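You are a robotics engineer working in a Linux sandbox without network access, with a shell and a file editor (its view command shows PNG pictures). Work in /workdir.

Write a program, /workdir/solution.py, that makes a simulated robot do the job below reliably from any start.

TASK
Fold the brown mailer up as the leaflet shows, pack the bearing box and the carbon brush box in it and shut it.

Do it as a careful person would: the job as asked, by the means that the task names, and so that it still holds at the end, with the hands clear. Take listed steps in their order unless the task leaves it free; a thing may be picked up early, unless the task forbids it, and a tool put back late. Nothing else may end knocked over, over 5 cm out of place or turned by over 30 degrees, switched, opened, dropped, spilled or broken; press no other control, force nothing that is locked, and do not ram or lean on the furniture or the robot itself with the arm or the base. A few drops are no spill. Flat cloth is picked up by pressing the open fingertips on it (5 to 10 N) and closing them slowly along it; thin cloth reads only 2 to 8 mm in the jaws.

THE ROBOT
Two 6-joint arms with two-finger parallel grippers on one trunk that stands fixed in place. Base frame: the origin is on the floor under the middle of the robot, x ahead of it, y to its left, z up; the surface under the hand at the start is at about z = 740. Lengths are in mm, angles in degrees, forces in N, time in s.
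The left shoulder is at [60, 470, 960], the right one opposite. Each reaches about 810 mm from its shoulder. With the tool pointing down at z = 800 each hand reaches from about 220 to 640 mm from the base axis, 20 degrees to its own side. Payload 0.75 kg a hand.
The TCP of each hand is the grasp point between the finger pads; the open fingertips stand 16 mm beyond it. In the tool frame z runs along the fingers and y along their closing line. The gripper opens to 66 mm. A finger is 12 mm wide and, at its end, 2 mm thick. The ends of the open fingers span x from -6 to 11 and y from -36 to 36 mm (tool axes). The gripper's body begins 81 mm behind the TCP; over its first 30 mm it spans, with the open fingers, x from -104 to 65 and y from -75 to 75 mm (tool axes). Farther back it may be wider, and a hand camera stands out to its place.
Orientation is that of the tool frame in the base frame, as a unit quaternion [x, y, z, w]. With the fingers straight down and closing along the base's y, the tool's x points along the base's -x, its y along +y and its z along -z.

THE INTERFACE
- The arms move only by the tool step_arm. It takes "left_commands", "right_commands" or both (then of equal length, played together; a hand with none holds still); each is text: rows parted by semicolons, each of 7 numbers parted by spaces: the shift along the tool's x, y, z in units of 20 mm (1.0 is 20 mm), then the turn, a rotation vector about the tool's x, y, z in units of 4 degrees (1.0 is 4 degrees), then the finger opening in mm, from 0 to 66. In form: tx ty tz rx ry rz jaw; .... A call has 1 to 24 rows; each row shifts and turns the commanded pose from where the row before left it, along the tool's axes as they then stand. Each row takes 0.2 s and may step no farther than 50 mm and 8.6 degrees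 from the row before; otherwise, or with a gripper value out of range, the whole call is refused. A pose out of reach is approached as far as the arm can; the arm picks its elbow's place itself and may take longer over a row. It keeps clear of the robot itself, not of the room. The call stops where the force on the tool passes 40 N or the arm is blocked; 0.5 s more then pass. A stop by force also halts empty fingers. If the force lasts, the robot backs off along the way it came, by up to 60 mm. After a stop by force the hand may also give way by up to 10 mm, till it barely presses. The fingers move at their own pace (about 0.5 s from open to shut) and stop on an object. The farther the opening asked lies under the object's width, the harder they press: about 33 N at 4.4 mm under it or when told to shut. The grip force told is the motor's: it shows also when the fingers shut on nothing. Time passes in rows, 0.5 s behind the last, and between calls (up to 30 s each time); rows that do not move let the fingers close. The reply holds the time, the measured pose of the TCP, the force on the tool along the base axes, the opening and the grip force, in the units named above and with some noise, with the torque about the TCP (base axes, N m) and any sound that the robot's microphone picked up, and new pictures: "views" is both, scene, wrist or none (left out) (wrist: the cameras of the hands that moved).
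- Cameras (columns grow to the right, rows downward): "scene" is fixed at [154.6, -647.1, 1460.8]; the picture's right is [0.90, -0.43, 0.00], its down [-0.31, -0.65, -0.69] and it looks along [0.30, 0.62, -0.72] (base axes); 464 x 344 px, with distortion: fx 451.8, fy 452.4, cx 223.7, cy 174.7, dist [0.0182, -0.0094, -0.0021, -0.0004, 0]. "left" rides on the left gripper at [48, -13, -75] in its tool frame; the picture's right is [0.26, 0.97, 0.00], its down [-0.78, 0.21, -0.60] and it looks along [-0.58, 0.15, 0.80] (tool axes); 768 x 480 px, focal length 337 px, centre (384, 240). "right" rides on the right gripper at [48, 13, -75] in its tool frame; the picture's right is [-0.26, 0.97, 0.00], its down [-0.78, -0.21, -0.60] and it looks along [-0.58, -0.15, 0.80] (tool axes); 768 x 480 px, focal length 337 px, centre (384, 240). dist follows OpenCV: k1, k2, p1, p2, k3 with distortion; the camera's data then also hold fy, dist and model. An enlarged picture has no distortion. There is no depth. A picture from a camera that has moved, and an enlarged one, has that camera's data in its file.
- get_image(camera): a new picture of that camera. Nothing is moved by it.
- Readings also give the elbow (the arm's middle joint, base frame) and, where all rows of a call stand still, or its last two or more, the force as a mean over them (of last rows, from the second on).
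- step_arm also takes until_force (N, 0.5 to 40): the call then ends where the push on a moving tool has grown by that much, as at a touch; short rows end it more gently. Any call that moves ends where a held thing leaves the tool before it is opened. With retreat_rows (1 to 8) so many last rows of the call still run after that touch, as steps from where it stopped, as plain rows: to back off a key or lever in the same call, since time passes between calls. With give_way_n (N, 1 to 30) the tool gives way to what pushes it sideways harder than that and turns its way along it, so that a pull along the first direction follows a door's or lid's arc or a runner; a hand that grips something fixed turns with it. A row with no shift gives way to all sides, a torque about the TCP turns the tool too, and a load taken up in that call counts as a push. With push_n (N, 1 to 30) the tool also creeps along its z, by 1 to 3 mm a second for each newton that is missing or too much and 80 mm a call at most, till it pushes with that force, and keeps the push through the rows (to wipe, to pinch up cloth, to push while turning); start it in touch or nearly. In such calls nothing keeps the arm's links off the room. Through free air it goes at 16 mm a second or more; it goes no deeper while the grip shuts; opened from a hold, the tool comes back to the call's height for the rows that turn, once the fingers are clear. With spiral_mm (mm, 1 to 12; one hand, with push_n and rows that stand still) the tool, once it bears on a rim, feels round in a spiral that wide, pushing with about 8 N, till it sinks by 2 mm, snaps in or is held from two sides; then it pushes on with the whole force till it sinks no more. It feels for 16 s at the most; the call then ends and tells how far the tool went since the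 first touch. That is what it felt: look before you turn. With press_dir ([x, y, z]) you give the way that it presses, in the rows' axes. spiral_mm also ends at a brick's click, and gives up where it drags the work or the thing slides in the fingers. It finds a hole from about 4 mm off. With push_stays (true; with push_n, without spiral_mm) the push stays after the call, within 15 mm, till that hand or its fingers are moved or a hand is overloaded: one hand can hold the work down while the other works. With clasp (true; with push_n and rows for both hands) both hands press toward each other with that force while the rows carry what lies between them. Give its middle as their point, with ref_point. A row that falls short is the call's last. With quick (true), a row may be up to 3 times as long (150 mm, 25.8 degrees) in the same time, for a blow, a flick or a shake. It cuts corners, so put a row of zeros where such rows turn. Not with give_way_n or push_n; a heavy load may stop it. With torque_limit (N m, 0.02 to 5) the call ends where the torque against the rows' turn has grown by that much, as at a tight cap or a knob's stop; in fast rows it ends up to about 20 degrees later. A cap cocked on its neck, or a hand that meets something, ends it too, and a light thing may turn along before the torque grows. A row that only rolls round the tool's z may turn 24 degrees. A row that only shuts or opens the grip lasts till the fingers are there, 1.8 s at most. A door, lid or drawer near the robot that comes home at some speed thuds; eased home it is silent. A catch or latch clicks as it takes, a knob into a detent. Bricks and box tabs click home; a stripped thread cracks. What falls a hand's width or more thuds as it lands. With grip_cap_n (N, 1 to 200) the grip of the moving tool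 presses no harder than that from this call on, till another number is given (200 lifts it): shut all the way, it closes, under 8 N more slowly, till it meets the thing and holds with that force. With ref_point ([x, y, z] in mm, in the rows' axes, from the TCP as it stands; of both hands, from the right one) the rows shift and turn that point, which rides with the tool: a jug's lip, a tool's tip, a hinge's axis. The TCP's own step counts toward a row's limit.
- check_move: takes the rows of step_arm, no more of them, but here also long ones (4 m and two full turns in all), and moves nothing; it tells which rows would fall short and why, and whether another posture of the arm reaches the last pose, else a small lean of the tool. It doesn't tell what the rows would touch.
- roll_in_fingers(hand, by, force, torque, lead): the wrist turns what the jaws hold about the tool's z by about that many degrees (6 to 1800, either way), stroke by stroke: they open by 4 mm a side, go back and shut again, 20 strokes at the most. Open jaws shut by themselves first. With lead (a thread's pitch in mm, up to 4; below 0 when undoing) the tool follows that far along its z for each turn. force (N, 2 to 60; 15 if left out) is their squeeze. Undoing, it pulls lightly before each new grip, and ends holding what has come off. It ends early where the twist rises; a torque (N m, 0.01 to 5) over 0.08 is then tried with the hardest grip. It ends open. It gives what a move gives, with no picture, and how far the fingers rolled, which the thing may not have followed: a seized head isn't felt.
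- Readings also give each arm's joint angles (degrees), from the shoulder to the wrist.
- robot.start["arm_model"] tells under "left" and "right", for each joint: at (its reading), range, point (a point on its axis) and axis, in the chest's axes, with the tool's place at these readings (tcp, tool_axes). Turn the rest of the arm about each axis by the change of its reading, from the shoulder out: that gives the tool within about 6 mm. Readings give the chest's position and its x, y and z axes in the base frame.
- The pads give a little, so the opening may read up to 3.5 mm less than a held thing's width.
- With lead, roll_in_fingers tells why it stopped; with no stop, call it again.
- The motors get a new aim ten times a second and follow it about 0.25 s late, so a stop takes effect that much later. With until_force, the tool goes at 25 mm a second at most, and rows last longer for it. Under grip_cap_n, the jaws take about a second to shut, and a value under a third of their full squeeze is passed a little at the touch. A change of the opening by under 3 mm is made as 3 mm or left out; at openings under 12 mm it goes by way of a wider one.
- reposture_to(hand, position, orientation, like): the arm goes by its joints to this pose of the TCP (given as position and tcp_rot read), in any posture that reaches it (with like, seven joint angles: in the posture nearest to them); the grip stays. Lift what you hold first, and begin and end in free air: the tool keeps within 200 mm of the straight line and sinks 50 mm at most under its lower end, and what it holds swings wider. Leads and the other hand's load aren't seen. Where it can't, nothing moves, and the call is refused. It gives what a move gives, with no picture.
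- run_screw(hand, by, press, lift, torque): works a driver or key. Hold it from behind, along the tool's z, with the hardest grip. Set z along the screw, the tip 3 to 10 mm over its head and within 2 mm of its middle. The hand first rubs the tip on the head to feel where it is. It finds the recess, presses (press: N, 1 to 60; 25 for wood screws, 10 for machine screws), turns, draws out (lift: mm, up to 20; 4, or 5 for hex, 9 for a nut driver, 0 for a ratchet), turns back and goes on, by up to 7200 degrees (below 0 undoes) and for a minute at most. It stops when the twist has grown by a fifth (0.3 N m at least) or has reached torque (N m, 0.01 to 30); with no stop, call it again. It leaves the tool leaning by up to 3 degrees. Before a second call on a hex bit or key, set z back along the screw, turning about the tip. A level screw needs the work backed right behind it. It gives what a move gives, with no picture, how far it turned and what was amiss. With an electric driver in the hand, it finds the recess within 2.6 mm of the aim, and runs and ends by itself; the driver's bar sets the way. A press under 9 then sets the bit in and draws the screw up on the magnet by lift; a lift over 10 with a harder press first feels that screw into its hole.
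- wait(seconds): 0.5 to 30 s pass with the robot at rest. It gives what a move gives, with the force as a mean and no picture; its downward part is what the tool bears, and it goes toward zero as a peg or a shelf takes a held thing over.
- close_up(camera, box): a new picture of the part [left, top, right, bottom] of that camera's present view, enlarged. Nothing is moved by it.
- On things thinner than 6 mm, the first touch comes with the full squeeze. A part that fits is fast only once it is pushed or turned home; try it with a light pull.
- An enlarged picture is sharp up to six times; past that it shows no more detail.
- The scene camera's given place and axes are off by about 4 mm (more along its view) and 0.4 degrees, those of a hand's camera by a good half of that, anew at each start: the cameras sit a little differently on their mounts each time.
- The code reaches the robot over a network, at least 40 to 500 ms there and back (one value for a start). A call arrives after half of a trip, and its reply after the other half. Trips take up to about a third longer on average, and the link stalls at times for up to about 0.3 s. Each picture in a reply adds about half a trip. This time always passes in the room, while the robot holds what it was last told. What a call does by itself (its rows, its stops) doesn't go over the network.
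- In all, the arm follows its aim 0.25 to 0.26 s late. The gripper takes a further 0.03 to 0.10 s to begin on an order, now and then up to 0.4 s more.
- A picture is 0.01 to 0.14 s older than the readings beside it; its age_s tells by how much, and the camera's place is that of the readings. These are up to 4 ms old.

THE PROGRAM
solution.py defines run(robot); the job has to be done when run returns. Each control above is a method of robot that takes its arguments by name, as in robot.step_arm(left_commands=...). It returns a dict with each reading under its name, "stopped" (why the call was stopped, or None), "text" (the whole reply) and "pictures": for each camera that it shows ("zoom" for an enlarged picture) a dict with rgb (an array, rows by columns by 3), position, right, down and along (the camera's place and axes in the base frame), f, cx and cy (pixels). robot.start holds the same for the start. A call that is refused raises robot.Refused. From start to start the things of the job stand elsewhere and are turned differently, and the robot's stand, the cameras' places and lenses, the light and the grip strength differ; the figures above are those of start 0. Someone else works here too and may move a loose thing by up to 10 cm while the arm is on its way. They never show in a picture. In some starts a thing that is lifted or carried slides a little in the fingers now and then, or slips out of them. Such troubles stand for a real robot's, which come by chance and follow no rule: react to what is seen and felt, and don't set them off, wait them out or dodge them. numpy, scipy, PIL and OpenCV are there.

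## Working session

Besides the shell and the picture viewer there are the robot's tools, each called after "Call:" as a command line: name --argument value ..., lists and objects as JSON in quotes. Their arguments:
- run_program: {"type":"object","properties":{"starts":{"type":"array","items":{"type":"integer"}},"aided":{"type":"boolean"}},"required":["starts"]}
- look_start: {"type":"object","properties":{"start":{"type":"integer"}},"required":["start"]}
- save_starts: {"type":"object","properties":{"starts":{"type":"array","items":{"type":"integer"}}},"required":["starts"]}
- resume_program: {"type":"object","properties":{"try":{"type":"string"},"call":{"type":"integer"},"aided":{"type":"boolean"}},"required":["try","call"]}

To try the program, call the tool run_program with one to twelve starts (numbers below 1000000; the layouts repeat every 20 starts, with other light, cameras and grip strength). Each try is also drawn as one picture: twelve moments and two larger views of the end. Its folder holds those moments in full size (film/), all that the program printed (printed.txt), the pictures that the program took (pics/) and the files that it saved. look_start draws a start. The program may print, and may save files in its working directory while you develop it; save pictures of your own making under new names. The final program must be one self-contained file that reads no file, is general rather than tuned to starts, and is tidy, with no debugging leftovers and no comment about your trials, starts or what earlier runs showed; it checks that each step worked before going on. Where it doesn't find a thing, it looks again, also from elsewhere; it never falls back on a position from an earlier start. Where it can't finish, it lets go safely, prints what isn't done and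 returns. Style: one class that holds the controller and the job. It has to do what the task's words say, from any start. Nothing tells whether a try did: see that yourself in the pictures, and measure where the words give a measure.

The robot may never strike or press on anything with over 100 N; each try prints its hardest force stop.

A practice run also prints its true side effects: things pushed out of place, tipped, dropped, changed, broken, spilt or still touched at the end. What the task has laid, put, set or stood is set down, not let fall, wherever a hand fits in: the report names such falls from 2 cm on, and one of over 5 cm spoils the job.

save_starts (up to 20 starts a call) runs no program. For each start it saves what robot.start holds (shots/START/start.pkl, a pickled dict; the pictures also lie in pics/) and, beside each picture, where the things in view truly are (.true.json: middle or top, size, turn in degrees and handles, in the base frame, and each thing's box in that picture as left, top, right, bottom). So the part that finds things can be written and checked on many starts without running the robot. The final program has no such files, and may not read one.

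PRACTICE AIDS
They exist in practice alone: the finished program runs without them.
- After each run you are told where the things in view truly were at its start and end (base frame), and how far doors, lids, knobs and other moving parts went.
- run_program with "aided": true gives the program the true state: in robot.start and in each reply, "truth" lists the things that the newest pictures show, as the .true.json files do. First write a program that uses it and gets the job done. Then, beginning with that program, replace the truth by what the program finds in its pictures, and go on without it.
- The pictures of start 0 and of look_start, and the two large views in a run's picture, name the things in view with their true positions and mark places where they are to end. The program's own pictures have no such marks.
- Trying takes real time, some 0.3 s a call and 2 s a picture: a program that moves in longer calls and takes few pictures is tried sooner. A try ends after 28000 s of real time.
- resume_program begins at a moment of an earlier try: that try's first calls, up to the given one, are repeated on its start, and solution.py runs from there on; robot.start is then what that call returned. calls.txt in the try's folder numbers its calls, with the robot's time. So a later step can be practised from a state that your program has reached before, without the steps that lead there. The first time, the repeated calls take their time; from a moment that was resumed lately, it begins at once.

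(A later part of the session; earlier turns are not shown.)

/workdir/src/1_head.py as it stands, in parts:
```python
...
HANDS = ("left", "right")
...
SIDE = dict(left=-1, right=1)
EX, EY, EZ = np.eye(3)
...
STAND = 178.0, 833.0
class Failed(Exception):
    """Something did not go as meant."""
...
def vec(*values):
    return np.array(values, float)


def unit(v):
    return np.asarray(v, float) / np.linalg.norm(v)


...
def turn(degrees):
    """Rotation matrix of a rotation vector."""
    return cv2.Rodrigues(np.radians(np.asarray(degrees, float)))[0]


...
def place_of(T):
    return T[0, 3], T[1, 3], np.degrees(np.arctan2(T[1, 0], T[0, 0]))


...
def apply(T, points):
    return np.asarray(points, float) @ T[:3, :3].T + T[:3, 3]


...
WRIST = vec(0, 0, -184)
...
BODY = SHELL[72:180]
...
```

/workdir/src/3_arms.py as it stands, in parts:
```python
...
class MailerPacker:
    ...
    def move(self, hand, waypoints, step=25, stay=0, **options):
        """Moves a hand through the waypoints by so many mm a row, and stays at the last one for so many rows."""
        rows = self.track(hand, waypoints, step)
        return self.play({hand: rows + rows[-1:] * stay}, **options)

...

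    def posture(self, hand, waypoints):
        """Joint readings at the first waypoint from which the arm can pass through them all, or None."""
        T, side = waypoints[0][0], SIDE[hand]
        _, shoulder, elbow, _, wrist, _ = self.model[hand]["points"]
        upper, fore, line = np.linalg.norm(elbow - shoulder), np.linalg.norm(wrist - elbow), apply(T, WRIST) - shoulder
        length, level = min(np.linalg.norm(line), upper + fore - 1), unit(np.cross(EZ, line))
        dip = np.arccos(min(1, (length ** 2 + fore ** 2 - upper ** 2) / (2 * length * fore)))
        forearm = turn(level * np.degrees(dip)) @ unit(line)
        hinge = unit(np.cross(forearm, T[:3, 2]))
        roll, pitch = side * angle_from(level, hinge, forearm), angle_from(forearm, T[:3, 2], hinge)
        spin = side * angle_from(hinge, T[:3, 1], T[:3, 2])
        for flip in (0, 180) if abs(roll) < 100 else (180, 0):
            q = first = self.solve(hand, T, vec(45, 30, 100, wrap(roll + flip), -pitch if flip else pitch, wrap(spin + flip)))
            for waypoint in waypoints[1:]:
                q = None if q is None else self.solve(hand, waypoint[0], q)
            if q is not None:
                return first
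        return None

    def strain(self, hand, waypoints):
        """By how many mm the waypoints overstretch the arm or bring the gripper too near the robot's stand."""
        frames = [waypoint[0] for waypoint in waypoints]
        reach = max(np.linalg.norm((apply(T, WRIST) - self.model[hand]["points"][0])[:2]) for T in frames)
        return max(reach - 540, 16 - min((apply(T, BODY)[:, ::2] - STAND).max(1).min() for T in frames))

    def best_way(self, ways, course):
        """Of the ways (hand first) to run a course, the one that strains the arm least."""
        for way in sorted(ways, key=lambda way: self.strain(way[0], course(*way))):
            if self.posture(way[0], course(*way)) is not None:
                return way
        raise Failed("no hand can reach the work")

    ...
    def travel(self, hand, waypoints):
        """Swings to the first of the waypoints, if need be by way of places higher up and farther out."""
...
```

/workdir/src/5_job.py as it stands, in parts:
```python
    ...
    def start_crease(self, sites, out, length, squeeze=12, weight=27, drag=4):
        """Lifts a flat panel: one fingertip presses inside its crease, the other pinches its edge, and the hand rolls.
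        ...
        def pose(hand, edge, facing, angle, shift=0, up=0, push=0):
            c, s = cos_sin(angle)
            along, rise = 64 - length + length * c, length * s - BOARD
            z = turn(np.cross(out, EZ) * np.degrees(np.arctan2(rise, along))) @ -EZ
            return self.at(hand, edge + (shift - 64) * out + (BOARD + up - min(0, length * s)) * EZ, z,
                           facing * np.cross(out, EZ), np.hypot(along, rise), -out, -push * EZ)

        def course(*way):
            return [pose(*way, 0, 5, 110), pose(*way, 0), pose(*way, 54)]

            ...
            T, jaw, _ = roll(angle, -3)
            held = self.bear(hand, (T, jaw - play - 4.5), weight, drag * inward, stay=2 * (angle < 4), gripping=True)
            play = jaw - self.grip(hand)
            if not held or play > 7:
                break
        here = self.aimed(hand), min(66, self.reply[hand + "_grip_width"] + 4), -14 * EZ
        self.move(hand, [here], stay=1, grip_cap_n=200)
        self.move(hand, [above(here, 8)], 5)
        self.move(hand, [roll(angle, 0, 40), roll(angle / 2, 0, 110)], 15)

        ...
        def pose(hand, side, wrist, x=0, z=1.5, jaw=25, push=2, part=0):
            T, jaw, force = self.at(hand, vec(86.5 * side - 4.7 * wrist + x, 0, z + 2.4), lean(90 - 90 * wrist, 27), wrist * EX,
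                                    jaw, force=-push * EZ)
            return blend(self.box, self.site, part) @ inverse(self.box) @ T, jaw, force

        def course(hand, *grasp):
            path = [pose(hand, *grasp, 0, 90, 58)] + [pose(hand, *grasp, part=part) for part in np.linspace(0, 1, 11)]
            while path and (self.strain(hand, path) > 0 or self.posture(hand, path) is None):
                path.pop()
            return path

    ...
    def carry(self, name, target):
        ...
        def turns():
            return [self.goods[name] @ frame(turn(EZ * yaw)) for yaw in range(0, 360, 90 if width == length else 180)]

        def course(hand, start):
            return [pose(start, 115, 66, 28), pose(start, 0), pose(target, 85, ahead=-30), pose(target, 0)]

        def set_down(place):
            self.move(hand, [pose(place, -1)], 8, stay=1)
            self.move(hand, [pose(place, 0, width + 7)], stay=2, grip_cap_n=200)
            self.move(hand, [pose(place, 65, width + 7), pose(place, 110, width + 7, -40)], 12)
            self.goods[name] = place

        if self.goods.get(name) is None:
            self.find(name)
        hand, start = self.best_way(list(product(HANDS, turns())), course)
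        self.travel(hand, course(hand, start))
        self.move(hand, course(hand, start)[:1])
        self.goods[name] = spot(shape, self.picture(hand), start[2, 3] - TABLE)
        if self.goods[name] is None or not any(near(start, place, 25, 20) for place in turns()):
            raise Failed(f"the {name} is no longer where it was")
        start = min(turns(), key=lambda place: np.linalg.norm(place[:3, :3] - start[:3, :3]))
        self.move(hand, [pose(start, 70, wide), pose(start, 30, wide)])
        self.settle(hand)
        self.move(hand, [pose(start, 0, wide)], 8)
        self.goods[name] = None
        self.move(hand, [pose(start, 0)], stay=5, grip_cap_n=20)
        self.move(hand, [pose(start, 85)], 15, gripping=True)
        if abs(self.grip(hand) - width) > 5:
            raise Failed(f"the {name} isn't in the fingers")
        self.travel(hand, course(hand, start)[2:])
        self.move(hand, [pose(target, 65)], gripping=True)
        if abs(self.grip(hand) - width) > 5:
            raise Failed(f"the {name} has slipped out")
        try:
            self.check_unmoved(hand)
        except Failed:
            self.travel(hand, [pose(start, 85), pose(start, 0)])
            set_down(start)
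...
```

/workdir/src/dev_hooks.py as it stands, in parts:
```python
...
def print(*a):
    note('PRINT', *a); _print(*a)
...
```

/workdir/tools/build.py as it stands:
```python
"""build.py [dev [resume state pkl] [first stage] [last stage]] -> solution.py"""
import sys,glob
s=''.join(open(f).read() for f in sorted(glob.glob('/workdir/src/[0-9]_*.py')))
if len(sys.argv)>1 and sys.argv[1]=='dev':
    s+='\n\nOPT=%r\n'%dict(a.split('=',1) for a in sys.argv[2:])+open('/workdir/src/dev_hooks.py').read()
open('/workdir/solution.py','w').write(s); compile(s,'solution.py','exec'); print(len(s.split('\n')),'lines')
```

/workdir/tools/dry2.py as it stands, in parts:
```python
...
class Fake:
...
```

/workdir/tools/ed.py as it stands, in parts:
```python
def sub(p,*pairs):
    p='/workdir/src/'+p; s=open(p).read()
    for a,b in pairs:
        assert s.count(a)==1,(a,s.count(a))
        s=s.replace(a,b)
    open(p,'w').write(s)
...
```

```bash
cd /workdir; cat tools/ed.py; python3 - <<'E'
exec(open('tools/ed.py').read())
sub('3_arms.py',
('''    def posture(self, hand, waypoints):
        """Joint readings at the first waypoint from which the arm can pass through them all, or None."""
        T, side = waypoints[0][0], SIDE[hand]
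        _, shoulder, elbow, _, wrist, _ = self.model[hand]["points"]
''','''    def forearm(self, hand, T):
        """The way that the forearm points with the tool at T, and the elbow's axis."""
        _, shoulder, elbow, _, wrist, _ = self.model[hand]["points"]
'''),
('''        forearm = turn(level * np.degrees(dip)) @ unit(line)
        hinge =''','''        return turn(level * np.degrees(dip)) @ unit(line), level

    def posture(self, hand, waypoints):
        """Joint readings at the first waypoint from which the arm can pass through them all, or None."""
        T, side = waypoints[0][0], SIDE[hand]
        forearm, level = self.forearm(hand, T)
        hinge ='''),
('''        """By how many mm the waypoints overstretch the arm or bring the gripper too near the robot's stand."""''',
 '''        """By how many mm the waypoints overstretch the arm, straighten its wrist or bring the gripper near the robot's stand."""'''),
('''        return max(reach - 540, 16 - min(''','''        bend = min(np.linalg.norm(np.cross(self.forearm(hand, T)[0], T[:3, 2])) for T in frames)
        return max(reach - 540, 90 - 400 * bend, 16 - min('''))
sub('5_job.py',
('''            return [pose(*way, 0, 5, 110), pose(*way, 0), pose(*way, 54)]''','''            return [pose(*way, 0, 5, 110)] + [pose(*way, angle) for angle in range(0, 55, 9)]'''),
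('''        def course(hand, start):
            return [pose(start, 115, 66, 28), pose(start, 0), pose(target, 85, ahead=-30), pose(target, 0)]
''','''        def course(hand, start):
            return [pose(start, 115, 66, 28), pose(start, 0)]
'''),
('''        hand, start = self.best_way(list(product(HANDS, turns())), course)
''','''        delivery = [pose(target, 85, ahead=-30), pose(target, 0)]
        hands = [hand for hand in HANDS if self.strain(hand, delivery) < 40 and self.posture(hand, delivery) is not None]
        hand, start = self.best_way(list(product(hands, turns())), course)
'''),
('''self.travel(hand, course(hand, start)[2:])''','''self.travel(hand, delivery)'''))
E
export OMP_NUM_THREADS=1; (python3 tools/dry2.py 2 9 > /tmp/a.txt 2>&1 &  python3 tools/dry2.py 5 0 > /tmp/b.txt 2>&1; wait); cat /tmp/a.txt /tmp/b.txt
```

```text
def sub(p,*pairs):
    p='/workdir/src/'+p; s=open(p).read()
    for a,b in pairs:
        assert s.count(a)==1,(a,s.count(a))
        s=s.replace(a,b)
    open(p,'w').write(s)
def block(p,start,end,new):
    """replaces from start up to (not including) end"""
    p='/workdir/src/'+p; s=open(p).read(); assert s.count(start)==1,(start,s.count(start)); i=s.index(start); j=s.index(end,i+1) if end else len(s)
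    open(p,'w').write(s[:i]+new+s[j:])
layout 2 [ 340. -144. -105.]
 calibrate [] 124s {'swing': 59, 'q5': 38, 'strain': 23, 'apart': 79} [ 338. -144. -105.]  
 choose_sites [] 30s {'swing': 99, 'q5': 46, 'strain': -82, 'apart': 316} [ 338. -144. -105.]  right
 make_room [] 38s {'swing': 99, 'q5': 34, 'strain': -18, 'apart': 395} [ 338. -144. -105.]   bear->[540. 180. -90.]
 drag [] 32s {'swing': 84, 'q5': 19, 'strain': -24, 'apart': 190} [365. -10. -90.]  
 drag [] 25s {'swing': 69, 'q5': 24, 'strain': -45, 'apart': 234} [ 388.  -30. -102.]  
 side_wall ['left outer'] 76s {'swing': 20, 'q5': 28, 'strain': -39, 'apart': 2} [385. -10. -88.] {'left top': 9} 
 lock_side [] 25s {'swing': 23, 'q5': 56, 'strain': -42, 'apart': 239} [385. -10. -88.] {'left top': 9} 
 side_wall ['right outer'] 80s {'swing': 32, 'q5': 26, 'strain': -52, 'apart': 2} [384. -10. -88.] {'left top': 9, 'right top': 10, 'right inner': -4} 
 lock_side [] 18s {'swing': 35, 'q5': 59, 'strain': -54, 'apart': 242} [384. -10. -88.] {'left top': 9, 'right top': 10, 'right inner': -4} 
 <lambda> [] 44s {'swing': 46, 'q5': 44, 'strain': 5, 'apart': 180} [384. -10. -88.] {'left top': 9, 'right top': 10, 'right inner': -4}  bear->[386.  17. -88.]
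 <lambda> [] 37s {'swing': 41, 'q5': 52, 'strain': -29, 'apart': 189} [384. -10. -88.] {'left top': 9, 'right top': 10, 'right inner': -4}  carb->[390. -44. -88.]
 tuck ['tuck'] 67s {'swing': 41, 'q5': 45, 'strain': -11, 'apart': 42} [384. -10. -88.] {'left top': 9, 'right top': 10, 'right inner': -4} 
 wing ['right wing'] 56s {'swing': 21, 'q5': 45, 'strain': -11, 'apart': 29} [384. -10. -88.] {'left top': 9, 'right top': 10, 'right inner': -4} 
 wing ['left wing'] 59s {'swing': 34, 'q5': 45, 'strain': -13, 'apart': 29} [384. -10. -88.] {'left top': 9, 'right top': 10, 'right inner': -4} 
 shut ['lid'] 66s {'swing': 24, 'q5': 29, 'strain': -6, 'apart': 22} [384. -10. -88.] {'left top': 9, 'right top': 10, 'right inner': -4} 
The mailer is folded, packed and shut.
 sim 1329s calls 643 pics 109 cpu 16
layout 9 [353. -64. -18.]
 calibrate [] 120s {'swing': 56, 'q5': 43, 'strain': 14, 'apart': 71} [353. -63. -18.]  
Trouble: the right hand can't reach [282.  32. 878.]
 start_crease ['back'] 47s {'swing': 68, 'q5': 5, 'strain': 57, 'apart': 51} [353. -63. -18.]  
Trouble: the right hand can't reach [282.  32. 878.]
 start_crease ['back'] 47s {'swing': 68, 'q5': 5, 'strain': 57, 'apart': 51} [353. -63. -18.]  
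Trouble: the right hand can't reach [282.  32. 878.]
 start_crease ['back'] 47s {'swing': 68, 'q5': 5, 'strain': 57, 'apart': 51} [353. -63. -18.]  
Trouble: the right hand can't reach [282.  32. 878.]
 start_crease ['back'] 47s {'swing': 68, 'q5': 5, 'strain': 57, 'apart': 51} [353. -63. -18.]  
Trouble: the right hand can't reach [282.  32. 878.]
 start_crease ['back'] 47s {'swing': 68, 'q5': 5, 'strain': 57, 'apart': 51} [353. -63. -18.]  
Trouble: the right hand can't reach [282.  32. 878.]
 start_crease ['back'] 47s {'swing': 68, 'q5': 5, 'strain': 57, 'apart': 51} [353. -63. -18.]  
Trouble: the right hand can't reach [282.  32. 878.]
 start_crease ['back'] 47s {'swing': 68, 'q5': 5, 'strain': 57, 'apart': 51} [353. -63. -18.]  
Trouble: the right hand can't reach [282.  32. 878.]
 start_crease ['back'] 47s {'swing': 68, 'q5': 5, 'strain': 57, 'apart': 51} [353. -63. -18.]  
Stopped, as bending the back didn't work. Not done: starting the creases, raising the front and back walls, turning the ears in, rolling the side walls over, packing the two boxes, shutting the lid.
 sim 494s calls 277 pics 48 cpu 7
layout 5 [391. -26. -36.]
 choose_sites [] 30s {'swing': 99, 'q5': 54, 'strain': -82, 'apart': 316} [392. -23. -36.]  right
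 make_room [] 38s {'swing': 99, 'q5': 19, 'strain': -18, 'apart': 402} [392. -23. -36.]   carb->[ 360. -300.  -90.]
 drag [] 24s {'swing': 88, 'q5': 11, 'strain': -9, 'apart': 224} [387. -21. -46.]  
Trouble: no hand can slide the blank
 drag [] 2s {'apart': 452} [387. -21. -46.]  
Trouble: no hand can slide the blank
 drag [] 2s {'apart': 452} [387. -21. -46.]  
Trouble: no hand can slide the blank
 drag [] 2s {'apart': 452} [387. -21. -46.]  
Trouble: no hand can slide the blank
 drag [] 2s {'apart': 452} [387. -21. -46.]  
Trouble: no hand can reach the work
Trouble: no hand can slide the blank
 drag [] 2s {'apart': 452} [387. -21. -46.]  
Trouble: no hand can slide the blank
 drag [] 2s {'apart': 452} [387. -21. -46.]  
Trouble: no hand can slide the blank
 drag [] 2s {'apart': 452} [387. -21. -46.]  
Trouble: no hand can slide the blank
 drag [] 2s {'apart': 452} [387. -21. -46.]  
Trouble: no hand can slide the blank
 drag [] 2s {'apart': 452} [387. -21. -46.]  
Trouble: no hand can reach the work
Trouble: no hand can slide the blank
 drag [] 2s {'apart': 452} [387. -21. -46.]  
Trouble: no hand can slide the blank
 drag [] 2s {'apart': 452} [387. -21. -46.]  
Trouble: no hand can slide the blank
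 drag [] 2s {'apart': 452} [387. -21. -46.]  
Trouble: no hand can slide the blank
 drag [] 2s {'apart': 452} [387. -21. -46.]  
Trouble: no hand can slide the blank
 drag [] 2s {'apart': 452} [387. -21. -46.]  
Trouble: no hand can reach the work
Trouble: no hand can slide the blank
 drag [] 2s {'apart': 452} [387. -21. -46.]  
Trouble: no hand can slide the blank
 drag [] 2s {'apart': 452} [387. -21. -46.]  
Trouble: no hand can slide the blank
 drag [] 2s {'apart': 452} [387. -21. -46.]  
Trouble: no hand can slide the blank
 drag [] 2s {'apart': 452} [387. -21. -46.]  
Trouble: no hand can slide the blank
 drag [] 2s {'apart': 452} [387. -21. -46.]  
Trouble: no hand can reach the work
Trouble: no hand can slide the blank
 drag [] 2s {'apart': 452} [387. -21. -46.]  
Trouble: no hand can slide the blank
 drag [] 2s {'apart': 452} [387. -21. -46.]  
Trouble: no hand can slide the blank
 drag [] 2s {'apart': 452} [387. -21. -46.]  
Trouble: no hand can slide the blank
 drag [] 2s {'apart': 452} [387. -21. -46.]  
Trouble: no hand can slide the blank
 drag [] 2s {'apart': 452} [387. -21. -46.]  
Trouble: no hand can reach the work
Trouble: no hand can slide the blank
 drag [] 2s {'apart': 452} [387. -21. -46.]  
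Trouble: no hand can slide the blank
 drag [] 2s {'apart': 452} [387. -21. -46.]  
Trouble: no hand can slide the blank
 drag [] 2s {'apart': 452} [387. -21. -46.]  
Trouble: no hand can slide the blank
 drag [] 2s {'apart': 452} [387. -21. -46.]  
Trouble: no hand can slide the blank
 drag [] 2s {'apart': 452} [387. -21. -46.]  
Trouble: no hand can reach the work
Trouble: no hand can slide the blank
 drag [] 2s {'apart': 452} [387. -21. -46.]  
Trouble: no hand can slide the blank
 drag [] 2s {'apart': 452} [387. -21. -46.]  
Trouble: no hand can slide the blank
 drag [] 2s {'apart': 452} [387. -21. -46.]  
Trouble: no hand can slide the blank
 drag [] 2s {'apart': 452} [387. -21. -46.]  
Trouble: no hand can slide the blank
 drag [] 2s {'apart': 452} [387. -21. -46.]  
Trouble: no hand can reach the work
Trouble: no hand can slide the blank
 drag [] 2s {'apart': 452} [387. -21. -46.]  
Trouble: no hand can slide the blank
 drag [] 2s {'apart': 452} [387. -21. -46.]  
Trouble: no hand can slide the blank
 drag [] 2s {'apart': 452} [387. -21. -46.]  
Trouble: no hand can slide the blank
 drag [] 2s {'apart': 452} [387. -21. -46.]  
Trouble: no hand can slide the blank
 drag [] 2s {'apart': 452} [387. -21. -46.]  
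Trouble: no hand can reach the work
Stopped, as bending the left inner didn't work. Not done: starting the creases, raising the front and back walls, turning the ears in, rolling the side walls over, packing the two boxes, shutting the lid.
 sim 392s calls 231 pics 141 cpu 16
layout 0 [357. -37. -59.]
 choose_sites [] 30s {'swing': 99, 'q5': 46, 'strain': -82, 'apart': 316} [357. -36. -59.]  right
 make_room [] 38s {'swing': 46, 'q5': 33, 'strain': -72, 'apart': 436} [357. -36. -59.]   bear->[460. 260. -90.]
 drag [] 30s {'swing': 84, 'q5': 26, 'strain': -57, 'apart': 224} [365. -10. -90.]  
 drag [] 25s {'swing': 69, 'q5': 30, 'strain': -45, 'apart': 234} [ 388.  -30. -102.]  
 side_wall ['left outer'] 76s {'swing': 20, 'q5': 28, 'strain': -39, 'apart': 2} [385. -10. -88.] {'left top': 15, 'left inner': -8} 
 lock_side [] 25s {'swing': 23, 'q5': 50, 'strain': -41, 'apart': 239} [385. -10. -88.] {'left top': 15, 'left inner': -8} 
 side_wall ['right outer'] 80s {'swing': 32, 'q5': 32, 'strain': -52, 'apart': 2} [385. -10. -88.] {'left top': 15, 'right top': 10, 'left inner': -8, 'right inner': -5} 
 lock_side [] 18s {'swing': 35, 'q5': 54, 'strain': -54, 'apart': 242} [385. -10. -88.] {'left top': 15, 'right top': 10, 'left inner': -8, 'right inner': -5} 
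 <lambda> [] 40s {'swing': 46, 'q5': 33, 'strain': -5, 'apart': 180} [385. -10. -88.] {'left top': 15, 'right top': 10, 'left inner': -8, 'right inner': -5}  bear->[387.  17. -88.]
 <lambda> [] 37s {'swing': 41, 'q5': 39, 'strain': -29, 'apart': 189} [385. -10. -88.] {'left top': 15, 'right top': 10, 'left inner': -8, 'right inner': -5}  carb->[390. -44. -88.]
 tuck ['tuck'] 67s {'swing': 42, 'q5': 50, 'strain': -11, 'apart': 42} [385. -10. -88.] {'left top': 15, 'right top': 10, 'left inner': -8, 'right inner': -5} 
 wing ['right wing'] 56s {'swing': 21, 'q5': 50, 'strain': -11, 'apart': 29} [385. -10. -88.] {'left top': 15, 'right top': 10, 'left inner': -8, 'right inner': -5} 
 wing ['left wing'] 59s {'swing': 34, 'q5': 41, 'strain': -13, 'apart': 29} [385. -10. -88.] {'left top': 15, 'right top': 11, 'left inner': -8, 'right inner': -5} 
 shut ['lid'] 66s {'swing': 24, 'q5': 27, 'strain': -6, 'apart': 22} [385. -10. -88.] {'left top': 15, 'right top': 11, 'left inner': -8, 'right inner': -5} 
The mailer is folded, packed and shut.
 sim 1319s calls 641 pics 109 cpu 16
```

```bash
cd /workdir; cat tools/strain.py; cat > /tmp/t1.py <<'E'
exec(open('/workdir/tools/dry2.py').read().split("if __name__")[0])
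class T(Dry):
    def best_way(s,ways,course):
        for w in ways:
            C=course(*w); h=w[0]; fr=[c[0] for c in C]
            reach=max(np.linalg.norm((apply(T,WRIST)-s.model[h]['points'][0])[:2]) for T in fr)
            bend=[round(np.degrees(np.arcsin(np.linalg.norm(np.cross(s.forearm(h,T)[0],T[:3,2]))))) for T in fr]
            st=16-min((apply(T,BODY)[:,::2]-STAND).max(1).min() for T in fr)
            print('  ',w,round(reach),bend,round(st),s.posture(h,C) is not None)
        raise Failed('x')
for n in (9,6,13,5,0,1):
    r=Fake(n); c=r.c=T(r); c.spent=0; c.box=r.box; print(n,np.array(place_of(r.box)).round())
    try: c.start_crease(list(product(HANDS,(vec(102,108.3,0),vec(-102,108.3,0)))),EY,52)
    except Failed: pass
E
python3 /tmp/t1.py
```

```text
import sys; sys.argv=['x']; __name__='lib'
exec(open('/workdir/tools/dry2.py').read())
def trial(op,x,y,yaw,angles):
    r=Fake(17); c=r.c=Dry(r); c.spent=0; c.op=''; c.box=c.site=on_bench(x,y,yaw); c.angles.update(angles); c.seen=dict(c.angles)
    for h in HANDS: c.park(h)
    c.check_unmoved=lambda h:None; c.worst.clear()
    try: op(c)
    except Failed as e: return '   FAIL    '
    w=c.worst; return f"{w['strain']:3.0f}/{w['q5']:3.0f}/{w['apart']:3.0f}"
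A0=dict(back=24); A1=dict(back=24,front=24,**{'left inner':24,'right inner':24}); A2=A1|dict(front=88); A3=A2|dict(back=88); A4=A3|{f'{h} {e} ear':88 for h in HANDS for e in('front','back')}
A5=A4|{f'{h} {e}':90 for h in HANDS for e in('outer','top','inner')}
OPS=dict(lcrease=(lambda c:c.start_crease([('left',vec(207.4,0,0))],EX,56,8,25,2),A0),rcrease=(lambda c:c.start_crease([('right',vec(207.4,0,0))],EX,56,8,25,2),A0),
 fcrease=(lambda c:c.start_crease(list(product(HANDS,[vec(60,-111.4,0)])),-EY,55),A0),front=(lambda c:c.front_wall(),A1),lift=(lambda c:c.lift_lid(),A2),back=(lambda c:c.back_wall(),A2|dict(back=45)),
 lears=(lambda c:c.ears('left'),A3),rears=(lambda c:c.ears('right'),A3),lside=(lambda c:c.side_wall('left'),A4),rside=(lambda c:c.side_wall('right'),A4),
 tuck=(lambda c:c.tuck(),A5),rwing=(lambda c:c.wing('right'),A5),lwing=(lambda c:c.wing('left'),A5),shut=(lambda c:c.shut(),A5))
def table(ops,poses):
    print('strain/q5/apart   ',*[f'{o:>11}' for o in ops])
    for p in poses: print(f'{str(p):19}',*[trial(OPS[o][0],*p,OPS[o][1]) for o in ops])
9 [353. -64. -18.]
   ('left', array([102. , 108.3,   0. ]), 1) 598 [62, 48, 57, 66, 76, 86, 82, 68] 5 False
   ('left', array([102. , 108.3,   0. ]), -1) 592 [61, 47, 55, 65, 75, 85, 84, 71] 23 False
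   ('left', array([-102. ,  108.3,    0. ]), 1) 735 [87, 84, 88, 88, 83, 79, 74, 69] -189 False
   ('left', array([-102. ,  108.3,    0. ]), -1) 728 [86, 84, 88, 88, 83, 78, 74, 69] -122 False
   ('right', array([102. , 108.3,   0. ]), 1) 620 [82, 87, 72, 57, 45, 34, 26, 22] -122 False
   ('right', array([102. , 108.3,   0. ]), -1) 624 [83, 87, 74, 59, 46, 36, 27, 23] -189 False
   ('right', array([-102. ,  108.3,    0. ]), 1) 569 [84, 69, 56, 44, 31, 19, 7, 8] 23 False
   ('right', array([-102. ,  108.3,    0. ]), -1) 570 [84, 69, 56, 44, 32, 19, 8, 9] 5 True
6 [355. -75.   0.]
   ('left', array([102. , 108.3,   0. ]), 1) 646 [64, 51, 62, 74, 88, 76, 64, 57] 1 False
   ('left', array([102. , 108.3,   0. ]), -1) 643 [63, 50, 62, 74, 87, 77, 64, 57] 23 False
   ('left', array([-102. ,  108.3,    0. ]), 1) 734 [87, 83, 89, 85, 79, 73, 68, 62] -203 False
   ('left', array([-102. ,  108.3,    0. ]), -1) 729 [87, 82, 89, 85, 79, 73, 68, 62] -140 False
   ('right', array([102. , 108.3,   0. ]), 1) 624 [83, 87, 78, 63, 53, 45, 39, 37] -140 False
   ('right', array([102. , 108.3,   0. ]), -1) 630 [83, 87, 82, 66, 55, 47, 41, 39] -203 False
   ('right', array([-102. ,  108.3,    0. ]), 1) 521 [73, 59, 48, 38, 28, 19, 16, 21] 23 False
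   ('right', array([-102. ,  108.3,    0. ]), -1) 524 [74, 59, 49, 38, 29, 20, 17, 22] 1 True
13 [ 361. -115.   -3.]
   ('left', array([102. , 108.3,   0. ]), 1) 680 [70, 58, 70, 84, 77, 71, 64, 58] -4 False
   ('left', array([102. , 108.3,   0. ]), -1) 676 [69, 57, 69, 83, 77, 70, 64, 58] 23 False
   ('left', array([-102. ,  108.3,    0. ]), 1) 774 [87, 83, 89, 85, 79, 74, 68, 62] -207 False
   ('left', array([-102. ,  108.3,    0. ]), -1) 768 [87, 83, 89, 85, 79, 74, 68, 62] -143 False
   ('right', array([102. , 108.3,   0. ]), 1) 597 [84, 78, 66, 56, 47, 41, 37, 36] -143 False
   ('right', array([102. , 108.3,   0. ]), -1) 603 [83, 82, 68, 58, 49, 42, 38, 37] -207 False
   ('right', array([-102. ,  108.3,    0. ]), 1) 493 [68, 54, 43, 33, 24, 16, 16, 23] 23 False
   ('right', array([-102. ,  108.3,    0. ]), -1) 497 [69, 54, 44, 34, 25, 17, 16, 23] -4 True
5 [391. -26. -36.]
   ('left', array([102. , 108.3,   0. ]), 1) 539 [63, 49, 53, 57, 63, 70, 77, 84] -47 True
   ('left', array([102. , 108.3,   0. ]), -1) 530 [62, 47, 51, 56, 62, 68, 76, 83] 4 True
   ('left', array([-102. ,  108.3,    0. ]), 1) 721 [86, 85, 86, 89, 89, 86, 84, 81] -212 False
   ('left', array([-102. ,  108.3,    0. ]), -1) 712 [86, 85, 86, 89, 89, 86, 83, 80] -147 False
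   ('right', array([102. , 108.3,   0. ]), 1) 653 [83, 88, 81, 67, 49, 35, 22, 11] -147 False
   ('right', array([102. , 108.3,   0. ]), -1) 654 [83, 88, 81, 68, 50, 35, 22, 12] -212 False
   ('right', array([-102. ,  108.3,    0. ]), 1) 652 [83, 88, 81, 66, 49, 35, 21, 11] 4 False
   ('right', array([-102. ,  108.3,    0. ]), -1) 651 [83, 88, 81, 65, 48, 34, 21, 10] -47 False
0 [357. -37. -59.]
   ('left', array([102. , 108.3,   0. ]), 1) 498 [67, 53, 52, 52, 54, 57, 61, 66] -37 True
   ('left', array([102. , 108.3,   0. ]), -1) 488 [66, 51, 50, 51, 53, 56, 60, 65] -14 False
   ('left', array([-102. ,  108.3,    0. ]), 1) 700 [86, 85, 85, 85, 85, 86, 87, 89] -143 False
   ('left', array([-102. ,  108.3,    0. ]), -1) 690 [85, 85, 85, 85, 85, 86, 87, 89] -105 False
   ('right', array([102. , 108.3,   0. ]), 1) 581 [88, 73, 59, 47, 34, 23, 13, 12] -105 True
   ('right', array([102. , 108.3,   0. ]), -1) 579 [87, 72, 59, 46, 34, 22, 12, 11] -143 False
   ('right', array([-102. ,  108.3,    0. ]), 1) 655 [83, 87, 81, 75, 57, 45, 36, 31] -14 False
   ('right', array([-102. ,  108.3,    0. ]), -1) 650 [83, 87, 81, 71, 55, 43, 34, 29] -37 False
1 [ 355.   30. -120.]
   ('left', array([102. , 108.3,   0. ]), 1) 582 [88, 73, 60, 47, 35, 24, 14, 13] -103 True
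   ('left', array([102. , 108.3,   0. ]), -1) 580 [87, 72, 59, 46, 34, 23, 13, 12] -139 False
   ('left', array([-102. ,  108.3,    0. ]), 1) 661 [83, 87, 81, 75, 60, 47, 38, 33] -14 False
   ('left', array([-102. ,  108.3,    0. ]), -1) 656 [83, 87, 81, 75, 57, 45, 37, 31] -37 False
   ('right', array([102. , 108.3,   0. ]), 1) 493 [67, 52, 51, 51, 53, 56, 60, 65] -37 True
   ('right', array([102. , 108.3,   0. ]), -1) 483 [65, 51, 49, 50, 51, 54, 58, 64] -14 False
   ('right', array([-102. ,  108.3,    0. ]), 1) 694 [85, 85, 85, 85, 85, 86, 87, 88] -139 False
   ('right', array([-102. ,  108.3,    0. ]), -1) 684 [85, 85, 85, 85, 85, 86, 87, 88] -103 False
```

```bash
cd /workdir; python3 - <<'E'
exec(open('tools/ed.py').read())
sub('3_arms.py',
('''    def forearm(self, hand, T):
        """The way that the forearm points with the tool at T, and the elbow's axis."""
        _, shoulder, elbow, _, wrist, _ = self.model[hand]["points"]
''','''    def posture(self, hand, waypoints):
        """Joint readings at the first waypoint from which the arm can pass through them all, or None."""
        T, side = waypoints[0][0], SIDE[hand]
        _, shoulder, elbow, _, wrist, _ = self.model[hand]["points"]
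'''),
('''        return turn(level * np.degrees(dip)) @ unit(line), level

    def posture(self, hand, waypoints):
        """Joint readings at the first waypoint from which the arm can pass through them all, or None."""
        T, side = waypoints[0][0], SIDE[hand]
        forearm, level = self.forearm(hand, T)
        hinge =''','''        forearm = turn(level * np.degrees(dip)) @ unit(line)
        hinge ='''),
('''        """By how many mm the waypoints overstretch the arm, straighten its wrist or bring the gripper near the robot's stand."""''',
'''        """By how many mm the waypoints overstretch the arm or bring the gripper too near the robot's stand."""'''),
('''        bend = min(np.linalg.norm(np.cross(self.forearm(hand, T)[0], T[:3, 2])) for T in frames)
        return max(reach - 540, 90 - 400 * bend, 16 - min(''','''        return max(reach - 540, 16 - min('''))
sub('5_job.py',('''        self.move(hand, [roll(angle, 0, 40), roll(angle / 2, 0, 110)], 15)''','''        self.move(hand, [roll(angle, 0, 40)], 15)
        self.move(hand, [roll(angle / 2, 0, 110)], 15)'''))
E
python3 tools/build.py dev truth=1 last=prepare
```

```text
1429 lines
```

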